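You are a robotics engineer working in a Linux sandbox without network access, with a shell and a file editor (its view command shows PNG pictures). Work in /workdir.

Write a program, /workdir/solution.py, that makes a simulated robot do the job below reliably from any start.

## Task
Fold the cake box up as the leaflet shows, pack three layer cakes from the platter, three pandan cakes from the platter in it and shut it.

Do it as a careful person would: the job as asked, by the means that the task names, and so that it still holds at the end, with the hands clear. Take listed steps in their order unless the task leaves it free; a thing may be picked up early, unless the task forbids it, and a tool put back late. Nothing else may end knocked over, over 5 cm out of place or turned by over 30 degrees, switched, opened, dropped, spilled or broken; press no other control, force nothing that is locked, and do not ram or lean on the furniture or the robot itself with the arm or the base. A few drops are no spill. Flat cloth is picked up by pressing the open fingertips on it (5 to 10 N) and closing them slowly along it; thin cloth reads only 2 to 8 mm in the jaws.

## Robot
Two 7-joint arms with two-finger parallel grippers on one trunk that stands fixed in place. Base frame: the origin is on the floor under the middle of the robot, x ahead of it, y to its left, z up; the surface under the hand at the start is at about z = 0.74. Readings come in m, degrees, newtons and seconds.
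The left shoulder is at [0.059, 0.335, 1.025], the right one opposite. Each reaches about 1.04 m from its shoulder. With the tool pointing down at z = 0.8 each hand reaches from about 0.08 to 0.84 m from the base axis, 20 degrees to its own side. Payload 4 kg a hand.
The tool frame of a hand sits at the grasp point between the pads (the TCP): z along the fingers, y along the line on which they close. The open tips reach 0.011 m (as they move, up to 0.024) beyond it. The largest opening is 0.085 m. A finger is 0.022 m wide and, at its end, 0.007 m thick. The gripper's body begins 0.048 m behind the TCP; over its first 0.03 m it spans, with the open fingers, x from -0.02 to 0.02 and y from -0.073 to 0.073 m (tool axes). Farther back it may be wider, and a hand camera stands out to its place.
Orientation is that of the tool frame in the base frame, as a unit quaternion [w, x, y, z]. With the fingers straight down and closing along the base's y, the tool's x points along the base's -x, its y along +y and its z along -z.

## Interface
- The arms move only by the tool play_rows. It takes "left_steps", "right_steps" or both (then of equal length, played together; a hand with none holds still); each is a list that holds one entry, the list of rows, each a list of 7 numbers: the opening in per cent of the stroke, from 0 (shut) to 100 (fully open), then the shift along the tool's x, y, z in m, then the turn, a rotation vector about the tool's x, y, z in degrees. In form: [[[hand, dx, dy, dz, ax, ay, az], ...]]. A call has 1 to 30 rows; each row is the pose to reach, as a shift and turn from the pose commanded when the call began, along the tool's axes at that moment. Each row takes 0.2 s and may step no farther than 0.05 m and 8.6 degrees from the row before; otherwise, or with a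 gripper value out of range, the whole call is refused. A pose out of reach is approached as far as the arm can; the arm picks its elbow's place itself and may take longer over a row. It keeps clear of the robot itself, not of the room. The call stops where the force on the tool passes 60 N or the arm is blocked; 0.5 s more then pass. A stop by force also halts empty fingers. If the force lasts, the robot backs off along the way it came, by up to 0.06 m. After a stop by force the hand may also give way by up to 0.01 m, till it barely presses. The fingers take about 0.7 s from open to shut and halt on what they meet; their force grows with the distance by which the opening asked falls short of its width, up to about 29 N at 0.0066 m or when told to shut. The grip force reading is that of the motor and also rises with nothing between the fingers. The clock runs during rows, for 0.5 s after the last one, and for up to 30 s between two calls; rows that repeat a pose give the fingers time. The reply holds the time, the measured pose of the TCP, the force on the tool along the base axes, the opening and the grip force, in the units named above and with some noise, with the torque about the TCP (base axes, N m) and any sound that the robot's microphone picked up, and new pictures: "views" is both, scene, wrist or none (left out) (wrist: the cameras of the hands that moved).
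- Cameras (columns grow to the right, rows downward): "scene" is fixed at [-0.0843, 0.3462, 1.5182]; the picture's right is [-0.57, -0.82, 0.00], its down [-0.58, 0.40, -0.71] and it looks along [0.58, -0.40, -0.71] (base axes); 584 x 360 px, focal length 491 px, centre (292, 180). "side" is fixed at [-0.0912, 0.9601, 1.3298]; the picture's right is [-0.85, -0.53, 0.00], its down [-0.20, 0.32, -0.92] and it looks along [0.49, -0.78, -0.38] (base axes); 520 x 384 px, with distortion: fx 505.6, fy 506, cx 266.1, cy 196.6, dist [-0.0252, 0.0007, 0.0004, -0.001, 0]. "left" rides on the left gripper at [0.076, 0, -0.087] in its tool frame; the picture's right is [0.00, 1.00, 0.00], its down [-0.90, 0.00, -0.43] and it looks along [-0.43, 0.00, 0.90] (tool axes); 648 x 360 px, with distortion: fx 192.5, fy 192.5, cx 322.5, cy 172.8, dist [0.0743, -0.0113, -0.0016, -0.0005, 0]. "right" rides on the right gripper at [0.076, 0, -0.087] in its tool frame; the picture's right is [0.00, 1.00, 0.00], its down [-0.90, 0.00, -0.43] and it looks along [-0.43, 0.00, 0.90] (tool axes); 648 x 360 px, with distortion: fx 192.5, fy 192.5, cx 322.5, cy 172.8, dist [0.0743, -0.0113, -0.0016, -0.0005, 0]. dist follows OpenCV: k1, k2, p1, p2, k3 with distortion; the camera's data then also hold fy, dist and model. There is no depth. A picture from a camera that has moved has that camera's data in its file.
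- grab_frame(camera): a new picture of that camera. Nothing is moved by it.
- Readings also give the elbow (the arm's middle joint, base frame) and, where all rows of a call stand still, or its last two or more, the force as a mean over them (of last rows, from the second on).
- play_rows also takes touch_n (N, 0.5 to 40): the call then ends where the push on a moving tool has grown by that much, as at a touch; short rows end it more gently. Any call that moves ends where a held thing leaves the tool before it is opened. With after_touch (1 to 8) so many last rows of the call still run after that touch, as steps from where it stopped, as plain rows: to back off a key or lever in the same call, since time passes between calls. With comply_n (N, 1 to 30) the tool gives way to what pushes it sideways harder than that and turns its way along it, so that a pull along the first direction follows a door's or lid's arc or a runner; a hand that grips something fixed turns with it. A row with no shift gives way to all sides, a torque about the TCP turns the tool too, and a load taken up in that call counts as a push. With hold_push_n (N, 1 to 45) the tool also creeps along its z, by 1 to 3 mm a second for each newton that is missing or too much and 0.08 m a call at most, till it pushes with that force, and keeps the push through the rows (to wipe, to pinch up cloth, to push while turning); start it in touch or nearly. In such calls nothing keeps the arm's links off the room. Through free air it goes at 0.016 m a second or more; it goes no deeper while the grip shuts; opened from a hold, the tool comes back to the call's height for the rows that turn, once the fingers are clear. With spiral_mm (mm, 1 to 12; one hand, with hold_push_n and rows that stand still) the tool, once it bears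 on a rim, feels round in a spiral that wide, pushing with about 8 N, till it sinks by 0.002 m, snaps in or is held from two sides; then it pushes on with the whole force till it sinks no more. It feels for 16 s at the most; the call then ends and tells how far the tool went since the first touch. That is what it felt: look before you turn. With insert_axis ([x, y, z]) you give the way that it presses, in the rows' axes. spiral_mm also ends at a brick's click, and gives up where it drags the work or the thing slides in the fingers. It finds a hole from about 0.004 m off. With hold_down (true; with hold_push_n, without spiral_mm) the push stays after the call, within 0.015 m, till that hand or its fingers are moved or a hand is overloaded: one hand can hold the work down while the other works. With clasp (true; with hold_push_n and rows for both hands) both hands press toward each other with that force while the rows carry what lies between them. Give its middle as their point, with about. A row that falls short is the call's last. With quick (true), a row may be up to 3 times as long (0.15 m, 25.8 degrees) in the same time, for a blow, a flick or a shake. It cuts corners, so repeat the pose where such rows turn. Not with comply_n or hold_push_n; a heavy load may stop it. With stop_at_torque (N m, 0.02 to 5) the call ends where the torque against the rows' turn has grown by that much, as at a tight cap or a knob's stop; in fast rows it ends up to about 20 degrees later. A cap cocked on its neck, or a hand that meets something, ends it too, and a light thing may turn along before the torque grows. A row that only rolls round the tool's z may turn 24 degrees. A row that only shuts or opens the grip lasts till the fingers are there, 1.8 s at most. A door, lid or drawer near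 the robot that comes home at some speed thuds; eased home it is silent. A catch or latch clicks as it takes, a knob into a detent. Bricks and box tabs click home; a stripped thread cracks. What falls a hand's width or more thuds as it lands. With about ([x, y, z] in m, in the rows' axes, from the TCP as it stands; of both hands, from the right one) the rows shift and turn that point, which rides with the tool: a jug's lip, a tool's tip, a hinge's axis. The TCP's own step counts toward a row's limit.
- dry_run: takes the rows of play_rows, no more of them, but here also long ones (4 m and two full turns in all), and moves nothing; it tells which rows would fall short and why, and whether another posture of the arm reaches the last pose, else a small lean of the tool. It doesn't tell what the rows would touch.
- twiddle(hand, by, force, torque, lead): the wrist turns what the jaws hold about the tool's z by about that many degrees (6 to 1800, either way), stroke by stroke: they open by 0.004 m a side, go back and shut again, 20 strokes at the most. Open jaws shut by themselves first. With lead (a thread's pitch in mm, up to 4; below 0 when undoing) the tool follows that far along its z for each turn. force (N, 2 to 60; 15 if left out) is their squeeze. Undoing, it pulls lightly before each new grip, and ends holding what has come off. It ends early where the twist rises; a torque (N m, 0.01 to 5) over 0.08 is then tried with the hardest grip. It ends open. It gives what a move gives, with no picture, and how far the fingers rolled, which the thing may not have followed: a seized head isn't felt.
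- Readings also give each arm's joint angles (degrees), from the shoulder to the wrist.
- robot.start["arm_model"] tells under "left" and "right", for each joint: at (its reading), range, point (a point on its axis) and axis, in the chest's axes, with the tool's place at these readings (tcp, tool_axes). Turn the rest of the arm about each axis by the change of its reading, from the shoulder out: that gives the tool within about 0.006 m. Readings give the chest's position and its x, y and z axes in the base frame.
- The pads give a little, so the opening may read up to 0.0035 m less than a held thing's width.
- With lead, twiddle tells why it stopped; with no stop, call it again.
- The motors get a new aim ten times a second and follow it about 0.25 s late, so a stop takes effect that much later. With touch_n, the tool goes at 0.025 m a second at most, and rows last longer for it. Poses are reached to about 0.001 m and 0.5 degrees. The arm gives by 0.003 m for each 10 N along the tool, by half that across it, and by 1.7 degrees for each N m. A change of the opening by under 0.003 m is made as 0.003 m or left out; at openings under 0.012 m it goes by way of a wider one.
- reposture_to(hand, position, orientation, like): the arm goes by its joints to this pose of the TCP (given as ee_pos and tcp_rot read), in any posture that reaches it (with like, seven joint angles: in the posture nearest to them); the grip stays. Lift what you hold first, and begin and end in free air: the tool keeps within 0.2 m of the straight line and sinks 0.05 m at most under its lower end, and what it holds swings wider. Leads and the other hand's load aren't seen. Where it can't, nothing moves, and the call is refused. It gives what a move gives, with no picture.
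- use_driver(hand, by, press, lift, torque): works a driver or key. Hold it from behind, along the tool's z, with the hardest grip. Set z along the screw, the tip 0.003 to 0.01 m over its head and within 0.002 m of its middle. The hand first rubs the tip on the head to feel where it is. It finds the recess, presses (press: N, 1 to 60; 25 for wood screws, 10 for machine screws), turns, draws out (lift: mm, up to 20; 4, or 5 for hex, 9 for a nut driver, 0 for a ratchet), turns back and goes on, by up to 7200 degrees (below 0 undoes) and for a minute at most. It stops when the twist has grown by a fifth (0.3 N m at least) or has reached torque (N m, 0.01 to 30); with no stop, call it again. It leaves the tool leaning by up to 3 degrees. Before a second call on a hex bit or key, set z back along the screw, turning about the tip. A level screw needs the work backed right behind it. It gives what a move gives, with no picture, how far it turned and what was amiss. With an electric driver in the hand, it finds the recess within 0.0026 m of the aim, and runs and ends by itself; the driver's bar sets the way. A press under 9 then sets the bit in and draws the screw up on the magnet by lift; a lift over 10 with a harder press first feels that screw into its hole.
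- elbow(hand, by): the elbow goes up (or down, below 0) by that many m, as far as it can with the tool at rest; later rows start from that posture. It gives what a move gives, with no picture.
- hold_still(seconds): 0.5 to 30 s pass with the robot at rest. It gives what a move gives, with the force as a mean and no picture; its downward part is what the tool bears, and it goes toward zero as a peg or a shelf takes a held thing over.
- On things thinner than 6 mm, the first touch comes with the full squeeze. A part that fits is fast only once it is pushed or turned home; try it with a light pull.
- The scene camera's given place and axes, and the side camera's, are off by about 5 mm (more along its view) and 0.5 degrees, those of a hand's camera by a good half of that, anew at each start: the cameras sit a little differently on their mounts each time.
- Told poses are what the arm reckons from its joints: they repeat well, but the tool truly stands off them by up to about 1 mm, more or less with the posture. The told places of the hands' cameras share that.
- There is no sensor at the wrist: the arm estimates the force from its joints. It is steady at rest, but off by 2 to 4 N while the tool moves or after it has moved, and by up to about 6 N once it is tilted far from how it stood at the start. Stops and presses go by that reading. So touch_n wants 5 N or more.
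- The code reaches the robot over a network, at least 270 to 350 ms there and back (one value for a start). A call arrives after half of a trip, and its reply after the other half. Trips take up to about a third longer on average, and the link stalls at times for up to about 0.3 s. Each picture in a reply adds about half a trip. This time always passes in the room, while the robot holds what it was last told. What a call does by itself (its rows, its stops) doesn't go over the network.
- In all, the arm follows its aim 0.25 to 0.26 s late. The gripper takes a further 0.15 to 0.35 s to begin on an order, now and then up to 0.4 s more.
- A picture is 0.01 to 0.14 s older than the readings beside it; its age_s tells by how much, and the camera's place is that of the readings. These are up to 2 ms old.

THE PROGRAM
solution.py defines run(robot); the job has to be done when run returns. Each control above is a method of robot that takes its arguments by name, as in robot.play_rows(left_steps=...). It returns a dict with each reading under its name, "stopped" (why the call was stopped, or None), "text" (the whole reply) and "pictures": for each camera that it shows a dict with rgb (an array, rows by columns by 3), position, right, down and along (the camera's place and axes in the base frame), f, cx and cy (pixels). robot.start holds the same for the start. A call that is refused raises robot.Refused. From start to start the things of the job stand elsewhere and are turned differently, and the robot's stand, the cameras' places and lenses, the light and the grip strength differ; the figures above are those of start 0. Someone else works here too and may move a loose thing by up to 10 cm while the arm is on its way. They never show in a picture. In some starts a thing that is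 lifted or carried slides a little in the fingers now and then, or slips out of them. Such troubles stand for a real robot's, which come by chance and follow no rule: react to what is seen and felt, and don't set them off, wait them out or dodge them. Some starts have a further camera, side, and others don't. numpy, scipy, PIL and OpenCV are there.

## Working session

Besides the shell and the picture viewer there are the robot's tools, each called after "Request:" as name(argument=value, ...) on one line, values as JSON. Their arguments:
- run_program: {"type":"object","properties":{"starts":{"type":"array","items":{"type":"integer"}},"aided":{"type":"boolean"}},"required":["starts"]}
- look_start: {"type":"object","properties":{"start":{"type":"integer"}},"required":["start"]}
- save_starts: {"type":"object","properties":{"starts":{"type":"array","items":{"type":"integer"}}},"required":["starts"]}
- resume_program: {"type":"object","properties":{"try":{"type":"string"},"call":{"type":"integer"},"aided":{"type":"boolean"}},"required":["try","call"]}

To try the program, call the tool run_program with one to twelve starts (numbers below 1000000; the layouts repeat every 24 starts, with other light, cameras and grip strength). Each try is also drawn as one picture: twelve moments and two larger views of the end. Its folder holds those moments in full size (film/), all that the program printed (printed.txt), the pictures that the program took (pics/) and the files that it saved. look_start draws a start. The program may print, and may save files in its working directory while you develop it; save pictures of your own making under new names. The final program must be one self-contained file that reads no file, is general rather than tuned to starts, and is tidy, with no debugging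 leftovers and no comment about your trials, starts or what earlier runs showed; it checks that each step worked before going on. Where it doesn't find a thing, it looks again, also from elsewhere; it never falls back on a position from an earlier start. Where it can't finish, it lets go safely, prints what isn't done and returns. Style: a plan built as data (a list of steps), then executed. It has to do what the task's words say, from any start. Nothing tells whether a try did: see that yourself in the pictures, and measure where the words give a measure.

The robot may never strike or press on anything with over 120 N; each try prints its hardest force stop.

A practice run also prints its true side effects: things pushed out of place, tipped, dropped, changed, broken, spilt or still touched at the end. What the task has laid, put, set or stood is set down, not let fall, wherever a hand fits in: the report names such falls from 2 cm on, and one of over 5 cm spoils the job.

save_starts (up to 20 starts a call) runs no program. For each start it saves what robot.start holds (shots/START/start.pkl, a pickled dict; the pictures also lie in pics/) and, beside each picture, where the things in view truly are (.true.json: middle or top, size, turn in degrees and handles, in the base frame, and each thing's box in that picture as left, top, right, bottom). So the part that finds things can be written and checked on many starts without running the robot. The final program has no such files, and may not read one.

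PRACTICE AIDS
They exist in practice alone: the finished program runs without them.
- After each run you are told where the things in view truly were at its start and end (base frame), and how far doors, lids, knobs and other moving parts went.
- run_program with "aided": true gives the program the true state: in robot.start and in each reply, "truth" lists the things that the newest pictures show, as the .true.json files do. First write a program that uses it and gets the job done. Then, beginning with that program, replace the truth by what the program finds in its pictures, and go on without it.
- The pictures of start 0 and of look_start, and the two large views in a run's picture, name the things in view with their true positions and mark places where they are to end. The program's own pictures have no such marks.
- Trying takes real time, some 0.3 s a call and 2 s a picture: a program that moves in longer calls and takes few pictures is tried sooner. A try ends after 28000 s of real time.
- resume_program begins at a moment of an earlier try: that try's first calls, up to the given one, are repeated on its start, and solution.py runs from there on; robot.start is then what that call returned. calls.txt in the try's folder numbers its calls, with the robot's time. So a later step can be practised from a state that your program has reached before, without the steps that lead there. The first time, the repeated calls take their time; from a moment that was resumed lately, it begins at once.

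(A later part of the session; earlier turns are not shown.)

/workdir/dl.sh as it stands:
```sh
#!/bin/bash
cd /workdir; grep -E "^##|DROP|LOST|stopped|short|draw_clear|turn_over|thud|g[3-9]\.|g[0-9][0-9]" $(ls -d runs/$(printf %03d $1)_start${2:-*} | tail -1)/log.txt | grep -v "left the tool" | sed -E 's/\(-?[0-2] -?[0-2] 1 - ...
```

```bash
cd /workdir && cat src/c_steps.py
```

```text
# ---------------------------------------------------------------- working on the box

FLAT_PLACE = (0.435, -0.16)
NEAR_WING_X, LID_WORK_X = 0.478, 0.44
CARRYING_HEIGHT = 74
SQUEEZE, JAW_GRID = {'layer': 1.4, 'pandan': 2.1}, 1.15

Seat = namedtuple('Seat', 'kind x y turn')
SEATS = [Seat('layer', -52, 2, 0), Seat('layer', 0, 2, 0), Seat('layer', 52, 2, 0),
         Seat('pandan', -31, 44, 90), Seat('pandan', 31, 44, 90), Seat('pandan', 0, -39, 90)]

Edge = namedtuple('Edge', 'panel hinge out length hand cam force hold fold_hold fold_to')
RIGHT_SIDE = Edge('right side', (91.5, -20), (1, 0), 49, 'left', (1, 0), 19, (0, -20), (-40, -20), 165)
LEFT_SIDE = Edge('left side', (-91.5, -20), (-1, 0), 49, 'right', (-1, 0), 19, (5, -20), (45, -20), 165)
INNER_WALL = Edge('inner wall', (0, -129), (0, -1), 49, 'left', (0, 1), 15, (0, 15), None, None)
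FRONT_WALL = Edge('front wall', (0, -76.5), (0, -1), 57.5, 'left', (0, 1), 18, (0, 15), None, None)
RIGHT_WING = Edge('right wing', (87.3, 201), (1, 0), 41.2, 'right', (-1, 0), 18, (-22, 182), (-66, 168), 172)
LEFT_WING = Edge('left wing', (-87.3, 201), (-1, 0), 41.2, 'right', (-1, 0), 18, (12, 182), (50, 172), 172)
FLAP = Edge('flap', (0, 268), (0, 1), 39, 'right', (0, 1), 23, (0, 160), (0, 155), 130)


def other(hand):
    return HANDS[1 - HANDS.index(hand)]


def holding(box, hand, at, z=3, force=0, along=(0, 0), lean=28):
    """Shut fingers that press the card on the table, the hand leaning toward its own arm."""
    end = 1 if hand == 'right' else -1
    short = max(0, stretch(hand, box.pose((*at, 3), (0, end * lean))) - 0.705) * 1000
    tilt = np.clip((short - 24) / 3, 0, 16), end * (lean + min(short / 4, 6))
    return box.poke((*at, z), (0, 0, -1), tilt, (0, 1), (*along, -force))


def pinching(box, z, width, x=0):
    """The left hand astride the finished front wall."""
    return box.pose((x, -73, z), (x / 4, 0), (1, 0), width)


def slide_blank(job, attempt):
    """Drag the flat blank under both hands to where both arms can work on it."""
    arms, goal = job.arms, job.flat_place()
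    flat = job.angles['front wall'] + job.angles['inner wall'] < 12

    def fingers(box, z, force=0):
        return dict(left=box.pose((0, -105, z), (0, -12), (1, 0), push=(0, 0, -force)) if flat
                    else floor_hold(box, 'left', z + 4, force),
                    right=box.pose((0, 160, z), (0, 12), (-1, 0), push=(0, 0, -force)))
    box = job.approach(lambda box: fingers(box, 65))
    arms.go(feel=True, **fingers(box, 10))
    arms.go(step=4, **fingers(box, 4, 10))
    arms.go(step=20, spin=4, **fingers(goal, 4, 10))
    arms.go(**fingers(goal, 30))
    job.box = goal


def edge_pose(box, edge, reach, z, force=0, down=0, lean=0):
    """The flank of the open fingers at reach from a panel's crease, pushing toward it."""
    out = np.array(edge.out, float)
    return box.pose((*(edge.hinge + out * reach), z), out * lean, edge.cam, 38, (-11 * np.sign(out @ edge.cam), 0),
                    (*(-out * force), -down))


def edge_arc(box, edge, angle, force, below):
    """The same, on the free edge of a panel that stands at angle."""
    return edge_pose(box, edge, edge.length * cos(angle) - force / 20, edge.length * sin(angle) - below, force)


def raise_edge(edge, job, attempt):
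    """Start the fold of a flat panel: one hand holds the blank, the other pushes the cut edge up."""
    arms, hand, holder = job.arms, edge.hand, other(edge.hand)
    length, force = edge.length, edge.force + 3 * attempt
    box = job.approach(lambda box: {hand: edge_pose(box, edge, length + 8, 65), holder: holding(box, holder, edge.hold, 65)})
    arms.go(feel=True, **{hand: edge_pose(box, edge, length + 8, 10), holder: holding(box, holder, edge.hold, 10)})
    arms.go(step=4, **{hand: edge_pose(box, edge, length + 8, -1), holder: holding(box, holder, edge.hold)})
    grip = arms.tip(holder)
    arms.go(step=5, **{holder: holding(box, holder, edge.hold, force=20)})
    try:
        arms.bear(holder, np.array([0, 0, -42.0]), keep=True)
    except Trouble:
        arms.go(step=5, **{holder: holding(box, holder, edge.hold, force=42)})

    def moved():
        return Frame(*(box.origin + arms.tip(holder) - grip)[:2], box.yaw)
    arms.go(step=4, **{hand: [edge_pose(moved(), edge, length, -1), edge_arc(moved(), edge, 0, force, 1)]})
    arms.bear(hand, box.R @ [*(-force * np.array(edge.out)), 0], rise=18)
    arms.go(step=5, **{hand: [edge_arc(moved(), edge, 15, 4, 1), edge_pose(moved(), edge, length + 10, 10)]})
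    arms.settle(hand)
    at = moved()
    arms.go(step=4, **{hand: [edge_pose(at, edge, length + 10, -1), edge_pose(at, edge, length, -1),
                              edge_arc(at, edge, 8, force - 2, 6), edge_arc(at, edge, 25, force - 2, 6),
                              edge_arc(at, edge, 40, force * 0.6, 7), edge_arc(at, edge, 55, force * 0.45, 8)]})
    arms.go(step=10, **{hand: edge_pose(at, edge, length + 6, 25)})
    job.box = moved()
    arms.go(step=10, **{holder: holding(job.box, holder, edge.hold, 15)})
    arms.settle(holder)


def fold_edge(edge, job, attempt):
    """Fold a raised panel far over, so that it springs back to about a right angle."""
    arms, hand, holder = job.arms, edge.hand, other(edge.hand)
    box = job.approach(lambda box: {hand: edge_pose(box, edge, edge.length + 6, 65),
                                    holder: holding(box, holder, edge.fold_hold, 65)})
    radius = edge.length - 10

    def hold(force=0):
        return holding(box, holder, edge.fold_hold, force=28, along=np.array(edge.out) * force)

    def over(angle, down=0):
        return edge_pose(box, edge, radius * cos(angle) + 1.5 * sin(angle), 1.5 + radius * sin(angle) - 1.5 * cos(angle),
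                         6 * sin(angle), down, np.clip((angle - 90) / 3, 0, 12) * (angle < 145))
    arms.go(feel=True, **{hand: edge_pose(box, edge, edge.length + 6, 10), holder: holding(box, holder, edge.fold_hold, 10)})
    arms.go(step=5, **{hand: edge_arc(box, edge, 20, 0, 10), holder: hold()})
    arms.go(step=6, **{hand: [edge_arc(box, edge, 40, 6, 10), edge_arc(box, edge, 55, 8, 10), edge_arc(box, edge, 75, 6, 10),
                              over(90), over(105), over(118), over(min(edge.fold_to, 135))], holder: hold(3)})
    if edge.fold_to > 135:
        arms.go(step=5, **{hand: [over(150), over(162)] + [over(edge.fold_to, 14)] * 3, holder: hold()})
    arms.go(step=12, **{hand: [over(a) for a in (150, 120, 100) if a < edge.fold_to]
                        + [edge_pose(box, edge, 22, edge.length - 8)]})
    arms.go(step=10, **{holder: holding(box, holder, edge.fold_hold, 10)})


def floor_hold(box, hand, z=7.4, force=0):
    """Both open fingers on the floor, the hand leaning toward its own arm."""
    end = 1 if hand == 'right' else -1
    return box.pose((0, end * 23, z), (0, end * 25), (0, 1), 60, push=(0, 0, -force))


def fold_ear(side, end, job, attempt):
    """Sweep an ear round with one finger, then squeeze it flat against its side wall."""
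    arms, hand = job.arms, 'right' if end > 0 else 'left'
    holder = other(hand)

    def finger(box, x, y, z, width):
        return box.pose((side * (x + width / 2), end * y, z), (-side * np.clip((x - 105) / 5, 0, 7), end * 15), (0, -end), width)

    def sweeping(angle):
        normal = np.array([cos(angle), sin(angle)])
        x, y = np.array([94 - 36 * sin(angle), 73 + 36 * cos(angle)]) + normal * (1.5 + np.abs(normal) @ [6, 10])
        return finger(box, x + 6, y - 4, 20, np.clip(angle * 0.8, 0, 55))
    box = job.approach(lambda box: {hand: finger(box, 143, 78, 68, 0), holder: floor_hold(box, holder, 75)})
    arms.go(feel=True, **{hand: finger(box, 143, 78, 20, 0), holder: floor_hold(box, holder, 15)})
    arms.go(step=4, **{holder: floor_hold(box, holder, force=24)})
    arms.go(step=8, **{hand: [sweeping(a) for a in (-40, -20, 0, 20, 40, 60, 80, 100, 120, 135)]})
    arms.go(step=8, **{hand: [finger(box, 70, 38, 20, 35)] * 2 + [finger(box, 75, 36, 20, 22)] * 2
                       + [finger(box, 80, 36, 20, 13)] * 3})
    arms.go(step=12, **{hand: [finger(box, 72, 36, 20, 24)] * 2 + [finger(box, 60, 36, 20, 36)] * 2
                        + [finger(box, 44, 36, 20, 50)] * 3 + [finger(box, 44, 40, 45, 50), finger(box, 50, 50, 75, 55)]})
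    arms.go(step=8, **{holder: floor_hold(box, holder, 15)})


def roll_front(job, attempt):
    """Crease the wall top by laying the inner wall over flat on the front wall."""
    arms = job.arms

    def behind(box, y, z, force=0):
        return box.poke((55, y, z), (0, 1, 0), (6, -16), (1, 0), (0, force, 0))

    def rolling(angle, radius, force):
        normal = np.array([0, sin(angle), cos(angle)])
        spot = np.array([55, -125.5, 1.5]) + 7 * np.array([0, -cos(angle * 0.4), sin(angle * 0.4)]) \
            + radius * np.array([0, -cos(angle), sin(angle)]) - 1.5 * normal
        return box.poke(spot, normal, (6, -16), (1, 0), normal * force)

    def wall_hold(box, z=3, force=0):
        return holding(box, 'right', (-5, -92), z, force, lean=12)
    box = job.approach(lambda box: dict(left=behind(box, -186, 65), right=wall_hold(box, 65)))
    arms.go(feel=True, left=behind(box, -186, 10), right=wall_hold(box, 10))
    arms.go(step=5, right=wall_hold(box, force=30))
    arms.go(step=6, left=[behind(box, -168, 12, 4), behind(box, -160, 20, 7), rolling(70, 30, 7), rolling(85, 32, 6),
                          rolling(100, 32, 6)])
    arms.go(step=12, left=behind(box, -165, 30))
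    arms.go(step=20, right=[wall_hold(box, 10), wall_hold(box, 60), floor_hold(box, 'right', 60), floor_hold(box, 'right', 15)])
    arms.go(step=5, right=floor_hold(box, 'right', force=30))
    arms.go(step=6, left=[rolling(85, 36, 3), rolling(105, 32, 6), rolling(125, 29, 6), rolling(145, 27, 7),
                          rolling(165, 26, 8)] + [rolling(184, 26, 16)] * 3)
    arms.go(step=12, left=[rolling(150, 30, 0), rolling(110, 34, 0), behind(box, -150, 35)])
    arms.go(step=8, right=floor_hold(box, 'right', 15))


def lock_front(job, attempt):
    """Turn the inner wall down between the jaws and press its tabs into their slots."""
    arms = job.arms

    def jaws(box, y, z, width, lean=0, force=0):
        return box.pose((40, y, z), (12, -lean), (1, 0), width, (0, width / 2), (0, force, 0))

    def top(z, force=0, lean=3):
        return box.pose((-60, -71, z), (-18, lean), (0, 1), push=(0, 0, -force))

    def hold(box, z, force=0):
        return box.pose((-15, 32, z), (-8, 22), (0, 1), push=(0, 0, -force))

    def behind(box, angle, back=0, force=0):
        return jaws(box, -78 - 56 * cos(angle) - back, max(8, 56 * sin(angle) - 8 - max(0, angle - 40) / 2), 85, 0, force)

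    def astride(width):
        return [jaws(box, -73.5 - width / 2, 20, width)] * 4
    start = min(job.angles['front wall'], 60)
    box = job.approach(lambda box: dict(left=raised(behind(box, start, 13), 70), right=hold(box, 70)))
    arms.go(feel=True, left=behind(box, start, 13), right=hold(box, 15))
    arms.go(step=5, right=hold(box, 8, 30))
    arms.go(step=6, left=[behind(box, a, 0, 4) for a in np.linspace(start, 65, 4)]
            + [jaws(box, -88, 38, 75, 10, 3), jaws(box, -79, 41, 72, 28, 4)])
    arms.go(left=[jaws(box, -79, 41, w, 28, 4) for w in (66, 60, 54, 48, 44, 44)])
    arms.go(step=4, spin=4, left=[jaws(box, -79, 38, 42, 14, 4), jaws(box, -79, 34, 40, 0, 4), jaws(box, -79, 29, 35, 0, 4),
                                  jaws(box, -79, 24, 29, 0, 4), jaws(box, -79, 21, 23, 0, 3), jaws(box, -78.5, 20, 18, 0, 2)])
    arms.go(left=[jaws(box, -76, 20, 10)] * 2 + astride(0))
    arms.go(step=25, right=[hold(box, 15), hold(box, 75), top(75), top(64)])
    arms.clicks = 0
    arms.go(step=5, right=top(55, 38))
    for width in (13, 0, 13, 0, 13):
        if arms.clicks < 2 or width:
            arms.go(left=astride(width))
        if arms.clicks >= 2 and width:
            break
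    arms.go(step=5, spin=4, right=[top(56, 5), top(54, 10, 16)] + [top(50, 42, 16)] * 3)
    arms.go(left=astride(36))
    arms.go(step=10, right=top(65, 0, 16))


def slide_tray(x, job, attempt):
    """Carry the tray along the table by its front wall, to x and up to the platter."""
    arms, goal = job.arms, job.tray_place(x)
    box = job.approach(lambda box: dict(left=pinching(box, 70, 45)))
    job.pinch(pinching(box, 22, 45))
    arms.go(step=15, spin=3, left=pinching(goal, 22, 0))
    arms.go(left=[pinching(goal, 22, 36)] * 4)
    job.box = goal


def lid_point(wall, lid, along, flap=0, down=0):
    """A point (y, z) on the outside of the lid or its flap, and the outward normal there."""
    slope = wall + lid
    normal = np.array([sin(slope + flap), -cos(slope + flap)])
    point = np.array([76.5 + 48.8 * cos(wall) + along * cos(slope) + down * cos(slope + flap),
                      1.5 + 48.8 * sin(wall) + along * sin(slope) + down * sin(slope + flap)])
    return point + 1.5 * normal, normal


def lift_lid(job, attempt):
    """Tip the tray so that a finger gets under the lid, and fold the back wall up."""
    arms = job.arms

    def tipped(angle, width=0):
        pose, Q, pivot = pinching(box, 22, width, 30), turn(box.R[:, 0], angle), box.point((0, -78, 0))
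        return Pose(pivot + Q @ (pose.p - pivot), Q @ pose.R, width)

    def under(box, wall, lid, lean, force=0, back=0):
        end, normal = lid_point(wall, lid, 144.2)
        way = np.array([sin(lean), cos(lean)] if wall + lid + lean < 90 else [cos(wall + lid), sin(wall + lid)])
        y, z = end - 16 * way
        return box.pose((-30, y + back, z), (0, lean), (0, 1), 0, (-11, 0), (0, *(-force * normal)))
    box = job.approach(lambda box: dict(left=pinching(box, 70, 45, 30), right=raised(under(box, 11, 0, 35, back=40), 50)))
    job.pinch(pinching(box, 22, 45, 30))
    arms.go(spin=3, left=tipped(14), right=under(box, 11, 0, 35, back=40))
    arms.go(step=15, right=under(box, 11, 0, 35))
    arms.go(spin=3, left=tipped(0))
    arms.go(step=15, right=[under(box, *a, 1.5) for a in ((20, 2, 35), (30, 4, 35), (42, 6, 35), (55, 8, 35), (68, 10, 28),
                                                          (80, 12, 20), (90, 14, 14))])
    arms.go(step=20, right=[under(box, *a) for a in ((75, 10, 20), (60, 8, 25), (45, 5, 25), (30, 0, 25))]
            + [under(box, 30, 0, 20, back=45), raised(under(box, 30, 0, 10, back=45), 110)])
    arms.go(left=[pinching(box, 22, 36, 30)] * 4)


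def cake_grip(at, z, width, lean=0):
    """The left hand over a place, its jaws closing along the place's y."""
    return at.pose((0, 0, z), (-lean, 0), width=width)


def grip_place(cake, obstacles):
    """The cake's place, turned so that the fingers have room and the wrist is at ease, and that room (mm)."""
    at = cake.at
    ease = np.degrees(np.arctan2(at.y - SHOULDER['left'][1], at.x - SHOULDER['left'][0])) - 80
    turns = range(0, 180, 180 if cake.kind == 'layer' else 15)
    places = [Frame(*at.point((4, 0, 0))[:2], at.yaw)] if cake.tilt % 180 \
        else [Frame(at.x, at.y, ease + wrap(at.yaw + a - ease, 180)) for a in turns]

    def room(place):
        x, y, _ = np.abs(place.local(obstacles)).T
        return min(28, y[x < (12 if cake.tilt else 17)].min(initial=np.inf) - cake.size[1] / 2)
    best = max(places, key=lambda place: room(place) - abs(place.yaw - ease) / 100)
    return best, room(best)


def light_opening(job, cake):
    """An opening that holds the cake lightly, found by trying it in free air above it.

    The jaws halt on a coarse grid, and they squeeze hard if they halt short of the opening asked.
    """
    arms, pose = job.arms, cake_grip(grip_place(cake, job.obstacles(cake))[0], 100, cake.size[1] + 14)
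    opening = nominal = cake.size[1] - SQUEEZE[cake.kind]
    arms.travel(left=pose)
    for _ in range(8):
        arms.go(left=[pose, pose._replace(width=opening)])
        halt = arms.measured('left').width
        if halt < opening - 0.1:
            break
        opening = nominal + wrap(halt + 0.3 - nominal, JAW_GRID)
    arms.go(left=pose)
    return opening


def hover_height(job, cake):
    return 62 if job.near_box(cake, 45) or cake.tilt else 45


def hover_over(job, cake):
    """Go down to just above a cake, following it till it is seen to lie still."""
    arms, width = job.arms, cake.size[1]
    for _ in range(6):
        at = grip_place(cake, job.obstacles(cake))[0]
        arms.travel(left=cake_grip(at, 100, width + 14))
        arms.go(left=cake_grip(at, hover_height(job, cake), width + 14))
        before, cake = cake, job.cake_near(cake)
        if cake.at.off(before.at)[0] < 4.5 and abs(wrap(cake.at.yaw - before.at.yaw, 180)) < 10:
            return cake
    raise Trouble(f'the {cake.kind} cake does not lie still')


def close_on(job, cake, z, grip):
    """Go down round a cake till the fingertips are at z, shut the jaws to grip and give their place."""
    at, room = grip_place(cake, job.obstacles(cake))
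    opening = cake.size[1] + 2 * np.clip(room - 11, 3.5, 7)
    job.arms.go(left=cake_grip(at, hover_height(job, cake), opening))
    job.arms.go(feel=True, left=cake_grip(at, z, grip)._replace(width=opening))
    job.arms.go(left=cake_grip(at, z, grip))
    return at


def set_down(job, at, z, grip, lean=0):
    """Lower the cake in the jaws till the fingertips are at z, let go of it and rise."""
    arms = job.arms
    with suppress(Trouble):
        arms.go(step=15, left=cake_grip(at, z, grip, lean))
    arms.go(left=arms.aim['left']._replace(width=grip + 7))
    arms.go(step=20, left=cake_grip(at, CARRYING_HEIGHT, grip + 7, lean))


def draw_clear(job, cake, press):
    """Draw a cake away from the walls of the box with the shut fingers, pressed so many mm on its top."""
    obstacles, start = job.box.local(job.obstacles(cake))[:, :2], job.box.local(cake.at.origin)[:2]
    way = max(ring(1, 24), key=lambda way: np.linalg.norm(obstacles - start - 20 * way, axis=1).min())

    def finger(along, z):
        return job.box.pose((*(start + along * way), z), cam=(0, 1))
    top = CARD + cake.size[2]
    job.arms.travel(left=finger(6, 80))
    job.arms.go(feel=True, left=finger(6, top + 4))
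    job.arms.go(step=3, left=[finger(6, top - press), finger(28, top - press), finger(28, top + 6)])
    job.arms.go(left=finger(28, 80))


def turn_over(job, cake):
    """Take a toppled cake to the platter and tip it a quarter turn, toward upright."""
    depth, lean = {73: (13, 50), 90: (cake.size[2] - 12, 50), 180: (2, 78)}[cake.tilt]
    grip, goal, z = light_opening(job, cake), job.free_place(), PLATTER_FLOOR + depth
    at = close_on(job, cake, z, grip)
    job.arms.go(step=20, left=cake_grip(at, z + 61, grip))
    job.arms.go(step=35, left=[cake_grip(goal, z + 61, grip), cake_grip(goal, z + 45, grip, lean)])
    set_down(job, goal, PLATTER_FLOOR + 2 + depth * cos(lean) + (cake.size[0] / 2 + 4) * sin(lean), grip, lean)


def recover_cake(job, kind):
    """Get a cake that has fallen to stand upright, where the fingers have room at it."""
    for attempt in range(6):
        cake = job.lost_cake(kind)
        if job.near_box(cake, -8) and grip_place(cake, job.obstacles(cake))[1] < (15 if cake.tilt else 19):
            draw_clear(job, cake, 1.8 + 0.4 * attempt)
        elif cake.tilt:
            turn_over(job, cake)
        else:
            job.cakes.append(cake)
            return


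def pack_cake(seat, job, attempt):
    """Take a cake with a light grip and set it down at its seat in the box."""
    arms, z = job.arms, PLATTER_FLOOR + 9
    goal = Frame(*job.box.point((seat.x, seat.y, 0))[:2], job.box.yaw + seat.turn)
    if seat in job.filled:
        job.note_cakes(job.view_above(goal, 110))
        if job.taken(seat):
            return
        job.filled.remove(seat)
    cake = job.loose_cake(seat.kind)
    grip = light_opening(job, cake)
    cake = hover_over(job, cake)
    at = close_on(job, cake, z, grip)
    job.cakes.remove(cake)
    for place, step in ((at, 20), (goal, 35)):
        try:
            arms.go(step=step, left=cake_grip(place, CARRYING_HEIGHT, grip))
            held = job.holds(seat.kind, place)
            if held and place is goal:
                job.check_box(['left'])
        except Trouble:
            arms.go(step=35, left=cake_grip(at, CARRYING_HEIGHT, grip))
            set_down(job, at, z if job.holds(seat.kind, at) else z + 16, grip)
            raise
        if not held:
            print(f'a {seat.kind} cake has slipped out of the jaws')
            return recover_cake(job, seat.kind)
    set_down(job, goal, 12.5, grip)
    job.filled.append(seat)


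def backing(box, y, z, lean=40):
    """The left hand's open fingers outside the front wall."""
    return box.pose((0, y, z), (0, -lean), (0, 1), 60, (11, 0))


def pressing(box, slope, lean, width=60, down=2, forward=0):
    """One finger of the right hand on the sloping lid, the other behind the back wall."""
    return box.pose((0, 27, 52 + 49.5 * np.tan(np.radians(slope))), (0, lean), (-1, 0), width, (0, -width / 2),
                    (0, -forward, -down))


def on_lid(box, z, force=0):
    """The left hand's open fingers on the front of the lid."""
    return box.pose((0, -52, z), (0, -15), (0, 1), 60, (-11, 0), (0, 0, -force))


def swing_lid(job):
    """Swing the lid over until its flap is about to meet the front wall."""
    arms = job.arms

    def swinging(box, wall, lid, along, lean, back=0):
        (y, z), normal = lid_point(wall, lid, along)
        return box.poke((0, y + back, z), (0, *-normal), (0, lean), (-1, 0), (0, *(-1.5 * normal)))

    def behind(box, back, up):
        pose = pressing(box, 25, 35)
        return pose._replace(p=pose.p + box.R @ (0, back, up) / 1000)
    creased = job.angles['back wall'] + job.angles['lid'] > 65
    box = job.approach(lambda box: dict(
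        left=backing(box, -100, 90), right=behind(box, 135, 130) if creased else raised(swinging(box, 30, 0, 134, 25, 45), 110)))
    if creased:
        arms.go(step=25, left=[backing(box, -100, 42), backing(box, -79, 42)], right=behind(box, 135, 5))
        arms.go(step=8, right=[behind(box, 20, 12), behind(box, 3, 12), behind(box, 0, 0)])
        return box
    arms.go(step=25, left=[backing(box, -100, 42), backing(box, -79, 42)],
            right=[swinging(box, 30, 0, 134, 25, 45), swinging(box, 30, 0, 134, 28, 10)])
    arms.go(step=12, right=[swinging(box, *a) for a in ((36, 0, 134, 30), (50, 4, 133, 30), (65, 9, 131, 28), (80, 12, 126, 25),
                                                        (89, 16, 118, 22), (90, 30, 104, 20), (90, 42, 90, 20),
                                                        (90, 54, 73, 20), (90, 65, 55, 20))])
    arms.go(right=[pressing(box, 25, 20, w) for w in (0, 13, 26, 38, 50, 60, 60)])
    return box


def tuck_lid(job, attempt):
    """The right hand brings the lid down while the left hand tucks the flap in behind the front wall."""
    arms = job.arms
    box = swing_lid(job)

    def tucking(slope, flap, down=26, force=6, out=0):
        point, normal = lid_point(88, 92 - slope, 142.7, flap, down)
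        return box.pose((0, *(point + normal * out)), (0, -10), (0, 1), 60, (11, 0), (0, *(-normal * force)))
    arms.go(step=20, right=pressing(box, 25, 35),
            left=[backing(box, -100, 50), backing(box, -100, 95, 25), tucking(25, 75, 26, 0, 15)])
    arms.go(step=5, left=tucking(25, 80, 26, 0))
    course = ((24, 92, 26), (22, 102, 26), (20, 111, 26), (16, 111, 26), (13, 107, 23), (10, 102, 17), (8, 97, 13))
    arms.go(step=4, left=[tucking(*a) for a in course], right=[pressing(box, a[0], 35, down=3, forward=4) for a in course])
    arms.go(step=5, left=backing(box, -90, 62, 10), right=pressing(box, 6, 35, down=4))
    arms.go(step=4, right=pressing(box, 1, 35, down=6))
    if arms.force('right')[2] > 16:
        raise Trouble('the flap has not gone in behind the front wall')
    arms.go(step=15, left=[backing(box, -90, 80, 10), on_lid(box, 80), on_lid(box, 64)])
    arms.go(step=4, left=[on_lid(box, 47.5, 3)] * 2)
    arms.go(step=10, right=box.pose((0, 34, 70), (0, 35), (-1, 0), 60, (0, -30)))
    arms.go(step=10, left=on_lid(box, 70))


def press_lid(job, attempt):
    """Press the tucked lid down till it is level with the walls."""
    box = job.approach(lambda box: dict(left=on_lid(box, 110)))
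    job.arms.go(step=6, left=[on_lid(box, 47.5 - attempt, 3)] * 3)
    job.arms.go(step=10, left=on_lid(box, 70))
```

```bash
cd /workdir && cat src/d_plan.py src/z_dev.py
```

```text
# ---------------------------------------------------------------- the job

PLATTER_SIZE = (150, 240)


class Job:
    """What is known of the things on the table, and the moves that all steps share."""

    def __init__(self, robot):
        self.arms = Arms(robot)
        self.eyes = Eyes(robot)
        self.box = None
        self.angles = {}
        self.platter = None
        self.cakes = []
        self.filled = []

    def survey(self):
        """Find the blank and the platter, and calibrate the hands' cameras on the blank."""
        arms, eyes = self.arms, self.eyes

        def lookouts(y):
            return {'right': Frame(0.45, y - 0.2, 180).pose((0, 0, 300)), 'left': Frame(0.45, y + 0.17, 180).pose((0, 0, 300))}
        for hand, pose in lookouts(0).items():
            arms.unwind(hand, pose)
        for y in (0, -0.1, 0.15):
            arms.travel(**lookouts(y))
            views = eyes.views()
            if eyes.find_blank(views, Frame(0.46, y - 0.15, 180)):
                break
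        else:
            raise Trouble('the blank is not in sight')
        self.box = eyes.box()
        arms.travel(left=within_reach('left', self.box.pose((-25, -150, 235), cam=(-1, 0))),
                    right=within_reach('right', self.box.pose((0, 200, 235), cam=(0, -1))))
        views += eyes.views()
        self.park()
        views += eyes.views()
        eyes.calibrate(views)
        self.box, self.angles = eyes.box(), eyes.angles()
        self.find_platter([view for view in views if view.hand == 'left'])

    def find_platter(self, views):
        """The platter lies under the six cakes, lengthwise along their rows."""
        for view in chain(views, self.views_of_cakes()):
            seen, self.cakes = sorted(self.cakes + self.eyes.cake_finder(view).cakes(), key=lambda c: -c.fit), []
            for cake in seen:
                if sum(c.kind == cake.kind for c in self.cakes) < 3 and all(c.at.off(cake.at)[0] > 25 for c in self.cakes):
                    self.cakes.append(cake)
            places = np.array([c.at.origin[:2] for c in self.cakes])
            if len(places) == len(SEATS) and view not in views[:-1] and np.abs(places - places.mean(0)).max() < 0.14:
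                x, y = np.linalg.svd(places - places.mean(0))[2][0]
                self.platter = Frame(*places.mean(0), np.degrees(np.arctan2(y, x)) - 90)
                return
        raise Trouble('not all of the cakes are in sight')

    def views_of_cakes(self):
        """Look down on the cakes from one side after another."""
        known = [self.platter] if self.platter else [c.at for c in self.cakes] or [Frame(0.5, 0.15, 0)]
        over = Frame(*np.median([(at.x, at.y) for at in known], 0), 180)
        for z in (200, 130):
            for cam in ((1, 0), (0, 1), (-1, 0)):
                self.arms.travel(left=within_reach('left', over.pose((0, 0, z), cam=cam)))
                yield self.eyes.view('left')

    def clear_y(self, x, half_width):
        """The least y of the platter within a strip of the table."""
        rim = contour(self.platter, *PLATTER_SIZE)
        return rim[np.abs(rim[:, 0] - x) < half_width, 1].min(initial=np.inf)

    def flat_place(self):
        x, y = FLAT_PLACE
        return Frame(x, min(y, self.clear_y(x, 0.05) - 0.228, self.clear_y(x, 0.16) - 0.2), 180)

    def tray_place(self, x):
        return Frame(x, min(0.0, self.clear_y(x, 0.11) - 0.093), 180)

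    def let_go(self):
        """Open the jaws that hold card."""
        for hand, aim in self.arms.aim.items():
            width = self.arms.measured(hand).width
            if width > 2.5 and self.arms.grip(hand) > 8:
                self.arms.go(**{hand: aim._replace(width=min(width + 25, STROKE))})

    def lift_hands(self, z=130):
        self.arms.go(**{h: raised(aim, max(0, z - (aim.p[2] - TABLE) * 1000)) for h, aim in self.arms.aim.items()})

    def park(self, aside=0, z=235):
        """Lift both hands off the work and take them to where they see the whole box."""
        arms = self.arms
        self.lift_hands()
        arms.travel(left=within_reach('left', self.box.pose((25 + aside, -150, z), cam=(1, 0))),
                    right=within_reach('right', self.box.pose((-25 - aside, 185, z), cam=(-1, 0))))
        arms.tidy_elbows()
        arms.settle(*filter(arms.astray, HANDS))

    def look(self, panels=()):
        """Find the box, the folds of these panels and the cakes, from further places if need be."""
        for aside, z, reach in ((0, 235, 112), (50, 290, 176), (-70, 290, 176)):
            self.park(aside, z)
            views = self.eyes.views()
            if self.eyes.find_box(views, self.box, panels, reach):
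                self.box, self.angles = self.eyes.box(), self.eyes.angles()
                self.note_cakes(views[0])
                return
        raise Trouble('the box is not in sight')

    def approach(self, poses):
        """Take the hands to poses(box) and return the box once it is seen to lie there still."""
        goals = poses(self.box)
        self.arms.travel(**goals)
        self.check_box(goals)
        return self.box

    def check_box(self, hands):
        if self.eyes.box_has_moved(self.eyes.views(hands), self.box):
            raise Trouble('the box has been moved')

    def pinch(self, pose):
        """Shut the left hand on the finished front wall."""
        self.arms.go(feel=True, left=pose)
        self.arms.go(left=[pose._replace(width=0)] * 4)
        if not 7 < self.arms.measured('left').width < 12.5:
            self.arms.go(left=[pose] * 4)
            raise Trouble('the front wall is not between the jaws')

    def near_box(self, cake, margin):
        return (np.abs(self.box.local(cake.at.origin)[:2]) < np.add((90, 76), margin)).all()

    def on_platter(self, cake):
        return (np.abs(self.platter.local(cake.at.origin)[:2]) < np.divide(PLATTER_SIZE, 2)).all()

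    def sits_at(self, seat, cake):
        return cake.kind == seat.kind and np.hypot(*(self.box.local(cake.at.origin)[:2] - (seat.x, seat.y))) < 12

    def packed(self, cake):
        return any(self.sits_at(seat, cake) for seat in self.filled)

    def taken(self, seat):
        return seat in self.filled and any(self.sits_at(seat, cake) for cake in self.cakes)

    def note_cakes(self, view):
        """Give the cakes that a view shows; those that are packed or hidden in it are remembered too."""
        finder = self.eyes.cake_finder(view)
        seen = [c for c in finder.cakes() if c.fit > SURE_CAKE_FIT or self.on_platter(c) or self.near_box(c, 0)]
        self.cakes = seen + [old for old in self.cakes if (self.packed(old) or not finder.shows(old))
                             and all(old.at.off(c.at)[0] > 25 for c in seen)]
        return seen

    def loose(self, cakes, kind):
        return [c for c in cakes if c.kind == kind and not self.packed(c)]

    def loose_cake(self, kind):
        """The next cake to pack: one that lies astray in the box, else the nearest that the fingers have room at."""
        views = self.views_of_cakes()
        while not self.loose(self.cakes, kind):
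            view = next(views, None)
            if view is None:
                raise Trouble(f'no {kind} cake is in sight')
            self.note_cakes(view)
        return min(self.loose(self.cakes, kind), key=lambda c: (
            not self.near_box(c, 0), -min(20, grip_place(c, self.obstacles(c))[1]), c.at.off(self.box)[0]))

    def cake_near(self, cake):
        """The same cake in a new picture, or the next one of its kind."""
        self.cakes.remove(cake)
        loose = self.loose(self.note_cakes(self.eyes.view('left')), cake.kind)
        if not loose:
            raise Trouble(f'the {cake.kind} cake is gone')
        return min(loose, key=lambda c: c.at.off(cake.at)[0])

    def view_above(self, place, z):
        """A view from straight above a place, with the fingertips at z."""
        self.lift_hands(100)
        self.arms.travel(left=within_reach('left', Frame(place.x, place.y, 180).pose((-76, 0, z), width=STROKE)))
        return self.eyes.view('left')

    def lost_cake(self, kind):
        """The cake of a kind that is not accounted for, in whatever posture it lies."""
        wall = Frame(*self.box.point((0, -73, 0))[:2], 0)
        for over in (wall, self.platter, self.box):
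            for blot in self.eyes.cake_finder(self.view_above(over, 140)).blots(kind, over, self.cakes)[:3]:
                cake = self.eyes.cake_finder(self.view_above(blot, 75)).stray(kind, blot, self.cakes)
                if cake.fit > LEAST_STRAY_FIT:
                    from_wall = kind == 'layer' and cake.at.local(wall.origin)[0] > 0
                    return cake._replace(at=Frame(cake.at.x, cake.at.y, cake.at.yaw + 180 * from_wall))
        raise Trouble(f'the fallen {kind} cake is not in sight')

    def free_place(self):
        """The place on the platter with the most room, also for a hand that leans over to the left."""
        def room(x, y):
            return min((Frame(x, y, 0).off(c.at)[0] for c in self.cakes), default=0)
        x, y, _ = max(self.platter.point(grid((-35, 35), (-70, 0, 70), [0])),
                      key=lambda p: 9 * min(room(*p[:2]), 55) + room(p[0], p[1] + 0.09))
        return Frame(x, y, -90)

    def obstacles(self, cake):
        """Points on the outlines of the tray and of all other cakes."""
        return np.vstack([contour(self.box, 180, 140), contour(self.box, 186, 156)]
                         + [contour(c.at, *c.size[:2], c.kind == 'pandan') for c in self.cakes if c is not cake])

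    def holds(self, kind, place):
        """Whether a cake is felt or seen between the left jaws, at carrying height over a place."""
        return self.arms.grip('left') > 0.45 or self.eyes.cake_finder(self.eyes.view('left'), CARRYING_HEIGHT - 9).held(kind, place)


# ---------------------------------------------------------------- the plan

def lies_at(place, slack, job):
    distance, angle = job.box.off(place(job))
    return distance < 9 * slack and angle < 3 * slack


def stands(panel, least, job):
    return job.angles[panel] >= least


def front_locked(job):
    return job.angles['front wall'] > 82 and job.angles['inner wall'] > (145 if job.arms.clicks >= 2 else 170)


def lid_down(least, job):
    return job.angles['back wall'] > 80 and job.angles['back wall'] + job.angles['lid'] > least


# A step is worked at till done(job) holds. Before each attempt the step that it needs is seen to,
# and after each attempt the folds of its panels are measured.
Step = namedtuple('Step', 'name act done panels tries needs', defaults=((), 3, None))


def blank_step(slack):
    return Step('lay the blank ready', slide_blank, partial(lies_at, Job.flat_place, slack), tries=5)


def tray_step(x, slack):
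    return Step('move the tray', partial(slide_tray, x), partial(lies_at, lambda job: job.tray_place(x), slack))


def raise_step(edge):
    return Step(f'raise the {edge.panel}', partial(raise_edge, edge), partial(stands, edge.panel, 15), (edge.panel,), 4)


def fold_step(edge, least):
    children = [panel.name for panel in PANELS if panel.parent == edge.panel]
    return Step(f'fold the {edge.panel}', partial(fold_edge, edge), partial(stands, edge.panel, least), (edge.panel, *children))


def ear_step(side, end):
    panel = f"{'right' if side > 0 else 'left'} {'back' if end > 0 else 'front'} ear"
    return Step(f'fold the {panel} in', partial(fold_ear, side, end), partial(stands, panel, 78), (panel,))


def cake_step(number, seat):
    return Step(f'pack {seat.kind} cake {number}', partial(pack_cake, seat), partial(Job.taken, seat=seat), tries=5)


def stage(placing, *steps):
    """Steps for which the box is first put in a place, and put back if it strays far from it."""
    return [placing(slack=1)] + [step._replace(needs=placing(slack=4)) for step in steps]


TUCK_STEP = Step('swing the lid over and tuck its flap in', tuck_lid, partial(lid_down, 165), ('lid',))
PLAN = [
    *stage(blank_step,
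           raise_step(RIGHT_SIDE), fold_step(RIGHT_SIDE, 75),
           raise_step(LEFT_SIDE), fold_step(LEFT_SIDE, 75),
           ear_step(1, 1), ear_step(-1, 1), ear_step(1, -1), ear_step(-1, -1),
           raise_step(INNER_WALL),
           Step('roll the wall top', roll_front, partial(stands, 'inner wall', 75), ('inner wall',)),
           raise_step(FRONT_WALL),
           Step('lock the front wall', lock_front, front_locked, ('rolled wall', 'right side', 'left side'))),
    *stage(partial(tray_step, NEAR_WING_X),
           raise_step(RIGHT_WING), fold_step(RIGHT_WING, 82)),
    *stage(partial(tray_step, LID_WORK_X),
           raise_step(LEFT_WING), fold_step(LEFT_WING, 82),
           raise_step(FLAP), fold_step(FLAP, 52),
           Step('lift the lid', lift_lid, partial(stands, 'back wall', 27), ('back wall',)),
           *[cake_step(n % 3 + 1, seat) for n, seat in enumerate(SEATS)],
           TUCK_STEP),
    Step('press the lid home', press_lid, partial(lid_down, 177), ('lid',), needs=TUCK_STEP),
]


def carry_out(step, job):
    """Work at a step until it is seen to be done."""
    for attempt in range(step.tries):
        if step.done(job):
            return True
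        if step.needs and not carry_out(step.needs, job):
            return False
        try:
            step.act(job, attempt)
        except Trouble as trouble:
            print(f'{step.name}: {trouble}')
            job.let_go()
        job.look(step.panels)
    return step.done(job)


def run(robot):
    job, left = Job(robot), list(PLAN)
    try:
        job.survey()
        while left and carry_out(left[0], job):
            left.pop(0)
    except Trouble as trouble:
        print(trouble)
        with suppress(Trouble):
            job.let_go()
            job.lift_hands()
    if left:
        print('Not done:', '; '.join(step.name for step in left))

# ======== development only
import sys,pickle,os
SHORT={'front wall':'FW','wall top':'TOP','inner wall':'IW','right side':'RS','left side':'LS','right front ear':'RFE','left front ear':'LFE','right back ear':'RBE','left back ear':'LBE','back wall':'BW','lid':'LID','right wing':'RW','left wing':'LW','flap':'FL'}
_N={'right lid wing':'right wing','left lid wing':'left wing','lid flap':'flap'}
class Spy:
    def __init__(s,robot):
        s.r=robot; s.start=robot.start; s.Refused=getattr(robot,'Refused',Exception); s.n=0; s.A={}; s.job=None; s.f=open('log.txt','w'); s.T={}; s.pics=[]; s.step=''; s.P={}; s.states=[]
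        if 'arm_model' not in s.start: s.start=dict(s.start,arm_model=MODEL0)
    def say(s,*a): print(*a,file=s.f,flush=True)
    def __getattr__(s,name):
        def call(**k):
            r=getattr(s.r,name)(**k); s.n+=1
            fr=sys._getframe(1)
            while fr.f_back and (isinstance(fr.f_locals.get('self'),(Arms,Eyes)) or fr.f_code.co_name[0]=='<' or fr.f_code.co_name=='go'): fr=fr.f_back
            A={}
            for t in r.get('truth') or []:
                if 'now' in t: A[SHORT[_N.get(t['name'][9:],t['name'][9:])]]=t['now']
                if t['name']=='cake box': s.T['box']=t
            for i,t in enumerate(t for t in r.get('truth') or [] if 'now' not in t and 'inside' not in t['name'] and t['name']!='cake box'):
                old=s.P.setdefault(t['name'],[]); c=np.array(t['centre'])
                if old and len(old)>=(3 if t['name'].endswith(' cake') else 1) and min(np.linalg.norm(c-o) for o in old)>0.006:
                    if 'lid' not in s.step.replace('lift the lid','') and not(t['name'].endswith(' cake') and fr.f_code.co_name in('pack_cake','holds','check_box','set_down','turn_over','close_on','draw_clear') and np.linalg.norm(c-r.get('left_ee_pos',c))<0.04): s.say(s.n,'MOVED',t['name'],c,'tilt',t['tilt'])
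                if not old or min(np.linalg.norm(c-o) for o in old)>0.006: old.append(c)
            ch=' '.join(f'{n}={v:.0f}' for n,v in A.items() if abs(v-s.A.get(n,0))>1.2); s.A.update({n:v for n,v in A.items() if abs(v-s.A.get(n,0))>1.2}); s.T.update(A)
            B=s.job.box if s.job and s.job.box else Frame(0,0,0); b=s.T.get('box'); o=''
            if b and name!='grab_frame': o='(%.0f %.0f %.0f %.0f t%d)'%(*B.local(b['centre']),wrap(b['yaw']-B.yaw),b['tilt'])
            F=' '.join(h[0]+','.join('%.0f'%v for v in np.array(r[h+'_wrist_force'])@B.R) for h in HANDS if h+'_wrist_force' in r and np.linalg.norm(r[h+'_wrist_force'])>4.5)
            for t in (r.get('truth') or [])*(name!='grab_frame'):
                if t['name'].endswith(' cake') and fr.f_code.co_name in('pack_cake','close_on','set_down','turn_over','draw_clear') and np.hypot(*(np.array(t['centre'])-r['left_ee_pos'])[:2])<0.025: F+=' cake%s t%d'%(np.round((np.array(t['centre'])-r['left_ee_pos'])*1000),t['tilt'])
            if name!='grab_frame' and fr.f_code.co_name in('pack_cake','close_on','set_down','turn_over','draw_clear'): F+=' w%.1f g%.1f'%(r['left_width']*1000,r['left_gripper_force'])
            snd=[l for l in r['text'].split('\n') if 'heard' in l or 'short' in l]
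            if name!='grab_frame':
                pickle.dump((s.n,{k:v for k,v in r.items() if k!='pictures'}),open('log.pkl','ab'))
                if fr.f_code.co_name not in('park','lift_hands') or ch or F or snd or r['stopped'] or name!='play_rows': s.say(s.n,f'{fr.f_code.co_name}:{fr.f_lineno}'+('' if name=='play_rows' else ' '+name),ch,o,F,*snd,r['stopped'] or '')
            else:
                cam=k['camera']; p=dict(r['pictures'][cam]); p['rgb']=cv2.imencode('.png',p['rgb'])[1]
                pickle.dump(dict(n=s.n,cam=cam,pic=p,step=getattr(s,'step',''),who=fr.f_code.co_name,truth=r.get('truth'),all=dict(s.T),state=s.job.eyes.state.copy(),box=s.job.box and (s.job.box.x,s.job.box.y,s.job.box.yaw),aim=dict((h,tuple(a)) for h,a in s.job.arms.aim.items())),open('views.pkl','ab'))
                if ch: s.say(s.n,'  ',ch)
            return r
        return call
def PRE(job): pass
_run=run; _carry=carry_out; _Job=Job; SPY=None
class Job(_Job):
    def __init__(s,robot): _Job.__init__(s,robot); SPY.job=s
    def survey(s):
        if FROM:
            s.eyes.state=np.array(STATE); s.box,s.angles=s.eyes.box(),s.eyes.angles(); s.platter=Frame(*PLATTER); PRE(s); return s.look()
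        _Job.survey(s); SPY.say('survey',np.round(s.eyes.state,2).tolist(),(s.platter.x,s.platter.y,s.platter.yaw),[(c.kind[0],round(c.fit,2)) for c in s.cakes])
    def look(s,panels=()):
        old=s.box; _Job.look(s,panels); T=SPY.T; o=''
        if 'box' in T:
            e=[*s.box.local(T['box']['centre'])[:2],wrap(T['box']['yaw']-s.box.yaw)]
            if max(map(abs,e[:2]))>3.2 or abs(e[2])>1.3: o+=' ERR %.1f %.1f %.1f'%tuple(e)
            for n in (k for p in panels for k in ways_to_stand(p)):
                t=T.get(SHORT[n],0)+(n=='inner wall')*T.get('TOP',0)
                if n not in('wall top','back wall') and abs(t-s.angles[n])>9: o+=' ERR %s %.0f true %.0f'%(n,s.angles[n],t)
        SPY.say(SPY.n,'look q%.2f'%QUAL[-1],'shift %.0f %.1f'%old.off(s.box),o,' '.join('%s%.0f,%.0f:%.2f'%(c.kind[0],*s.box.local(c.at.origin)[:2],c.fit) for c in s.cakes) if 'pack' in SPY.step else '')
        SPY.states.append((SPY.n,s.eyes.state.copy())); pickle.dump(SPY.states,open('states.pkl','wb'))
    def cake_near(s,cake):
        c=_Job.cake_near(s,cake); SPY.say(SPY.n,'cake moved by %.1f'%c.at.off(cake.at)[0],'fit %.2f'%c.fit,'room %.0f'%grip_place(c,s.obstacles(c))[1]); return c
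    def lost_cake(s,kind):
        c=_Job.lost_cake(s,kind); T=[t for t in s.arms.reply.get('truth') or [] if t['name']==kind+' cake']
        t=T and min(T,key=lambda t:np.linalg.norm(t['centre']-c.at.origin))
        SPY.say(SPY.n,'LOST',kind,c.size,c.tilt,'yaw',c.at.yaw,'fit %.2f'%c.fit,'at',np.round(s.box.local(c.at.origin)[:2]),'room %.0f'%grip_place(c,s.obstacles(c))[1],t and ('err',np.round((c.at.origin-t['centre'])*1000),'tilt',t['tilt'])); return c
DROP=0; _go=Arms.go; DROPPED=[]
def go(s,step=45,spin=8,feel=False,**ways):
    fr=sys._getframe(1)
    if DROP and fr.f_code.co_name=='pack_cake' and step==35 and fr.f_locals['seat'] not in DROPPED:
        DROPPED.append(fr.f_locals['seat']); rng=np.random.default_rng([DROP,len(DROPPED),int(SPY.job.platter.x*1e4)])
        rows=[r['left'] for r in s.path({'left':[ways['left']]},35,8)]; y=np.array([SPY.job.box.local(r.p)[1] for r in rows])
        k=max(0,int(np.abs(y-rng.uniform(-135,-50)).argmin())-1); SPY.say('DROP at y %.0f'%y[k])
        return _go(s,36,8.3,left=[r._replace(width=r.width+8*(i>=k)) for i,r in enumerate(rows)])
    return _go(s,step,spin,feel,**ways)
Arms.go=go
QUAL=[]; _quality=quality
def quality(views,state): QUAL.append(_quality(views,state)); return QUAL[-1]
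def carry_out(step,job):
    if step not in PLAN and step.done(job): return True
    SPY.step=step.name; SPY.say('##',step.name)
    def act(job,attempt,f=step.act): SPY.say(SPY.n,'TRY',attempt); return f(job,attempt)
    ok=_carry(step._replace(act=act),job); SPY.say('   ->',ok,'%.3f %.3f %.1f'%(job.box.x,job.box.y,job.box.yaw%360),' '.join(f'{SHORT[n]}={v:.0f}' for n,v in job.angles.items() if abs(v)>2),'elb',np.round(job.arms.reply['right_elbow'],2)); return ok
def run(robot):
    global SPY,PLAN
    SPY=Spy(robot); names=[s.name for s in PLAN]
    PLAN=PLAN[names.index(FROM) if FROM else 0:names.index(UPTO)+1 if UPTO else None]
    try: _run(SPY)
    except Trouble as e: print('TROUBLE',e)
MODEL0={'left': {'at': [-5.81, 19.54, -24.33, 84.35, 8.13, 77.94, 160.97], 'range': [[-175.0, 175.0], [-126.0, 126.0], [-175.0, 175.0], [2.0, 145.0], [-175.0, 175.0], [-117.0, 117.0], [-175.0, 175.0]], 'point': [[0.06, 0.33, -0.1284], [0.0595, 0.3353, 0.0], [0.1288, 0.3488, 0.1983], [0.197, 0.3499, 0.3974], [0.3878, 0.2776, 0.3544], [0.4856, 0.2437, 0.3321], [0.4853, 0.2437, 0.1646]], 'axis': [[0.0, 0.0, -1.0], [-0.1012, 0.9949, 0.0], [0.3328, 0.0339, 0.9424], [0.2941, 0.9458, -0.1378], [0.9244, -0.3181, -0.2106], [0.3255, 0.9455, 0.0004], [-0.0014, 0.001, -1.0]], 'slides': [False, False, False, False, False, False, False], 'tcp': [0.4851, 0.2438, 0.0226], 'tool_axes': [[-1.0, -0.0006, 0.0014], [-0.0006, 1.0, 0.001], [-0.0014, 0.001, -1.0]]}, 'right': {'at': [-1.26, 19.53, -39.86, 81.61, 12.49, 83.22, 141.71], 'range': [[-175.0, 175.0], [-126.0, 126.0], [-175.0, 175.0], [2.0, 145.0], [-175.0, 175.0], [-117.0, 117.0], [-175.0, 175.0]], 'point': [[0.06, -0.33, -0.1284], [0.0599, -0.3354, 0.0], [0.1301, -0.3433, 0.1983], [0.1966, -0.3399, 0.3979], [0.3551, -0.2063, 0.375], [0.4374, -0.1408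, 0.3627], [0.4376, -0.1405, 0.1953]], 'axis': [[0.0, 0.0, 1.0], [0.022, 0.9998, 0.0], [-0.3342, 0.0074, -0.9425], [-0.587, 0.7807, 0.2143], [-0.7783, -0.6171, 0.1163], [-0.6213, 0.7836, -0.0005], [-0.0017, -0.0006, 1.0]], 'slides': [False, False, False, False, False, False, False], 'tcp': [0.4378, -0.1404, 0.0532], 'tool_axes': [[-1.0, -0.0021, -0.0017], [-0.0021, 1.0, 0.0006], [0.0017, 0.0006, -1.0]]}}
```

```bash
cd /workdir && ls runs | tail -5 && cat runs/070_start6/printed.txt | tail -20; cat ld.py; ./dl.sh 70 | head -60
```

```text
068_start38
068_start41
068_start42
069_start6
070_start6
a layer cake has slipped out of the jaws
pack layer cake 3: stopped in row 2 (left hand): the force on the tool changed by as much as was asked; the commanded pose now lies on the row's line, as far along as the tool got
pack layer cake 3: stopped in row 1 (left hand): the force on the tool changed by as much as was asked; the commanded pose now lies on the row's line, as far along as the tool got
pack layer cake 3: stopped in row 1 (left hand): the force on the tool changed by as much as was asked; the commanded pose now lies on the row's line, as far along as the tool got
pack layer cake 3: stopped in row 1 (left hand): the force on the tool changed by as much as was asked; the commanded pose now lies on the row's line, as far along as the tool got
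pack layer cake 3: stopped in row 1 (left hand): the force on the tool changed by as much as was asked; the commanded pose now lies on the row's line, as far along as the tool got
Not done: pack layer cake 3; pack pandan cake 1; pack pandan cake 2; pack pandan cake 3
import pickle,glob,cv2
def load(path):
    out=[]
    with open(path,'rb') as f:
        while True:
            try: out.append(pickle.load(f))
            except EOFError: return out
def run(n,s='*'): return sorted(glob.glob(f'/workdir/runs/{n:03d}_start{s}'))[0]
def views(n,s='*'):
    V=load(run(n,s)+'/views.pkl')
    for v in V: v['pic']['rgb']=cv2.imdecode(v['pic']['rgb'],1)
    return V
## pack layer cake 1
DROP at y -151
26 LOST layer (42, 30, 22) 0 yaw 56 fit 0.98 at [ -57. -151.] room 28 ('err', ([ 2., 3., -19.]), 'tilt', 12)
## pack layer cake 2
DROP at y -120
## pack layer cake 3
103 close_on:1113 cake[ 4. -2. -63.] t0 w37.5 g0.0 stopped in row 2 (left hand): the force on the tool changed by as much as was asked; the commanded 
116 close_on:1113 cake[ 3. -2. -63.] t0 w37.2 g0.2 stopped in row 1 (left hand): the force on the tool changed by as much as was asked; the commanded 
128 close_on:1113 cake[ 2. -4. -63.] t0 w37.2 g0.2 stopped in row 1 (left hand): the force on the tool changed by as much as was asked; the commanded 
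141 close_on:1113 cake[ 2. -2. -63.] t0 w36.9 g0.0 stopped in row 1 (left hand): the force on the tool changed by as much as was asked; the commanded 
154 close_on:1113 cake[ 2. 0. -63.] t0 w37.5 g0.1 stopped in row 1 (left hand): the force on the tool changed by as much as was asked; the commanded p
```

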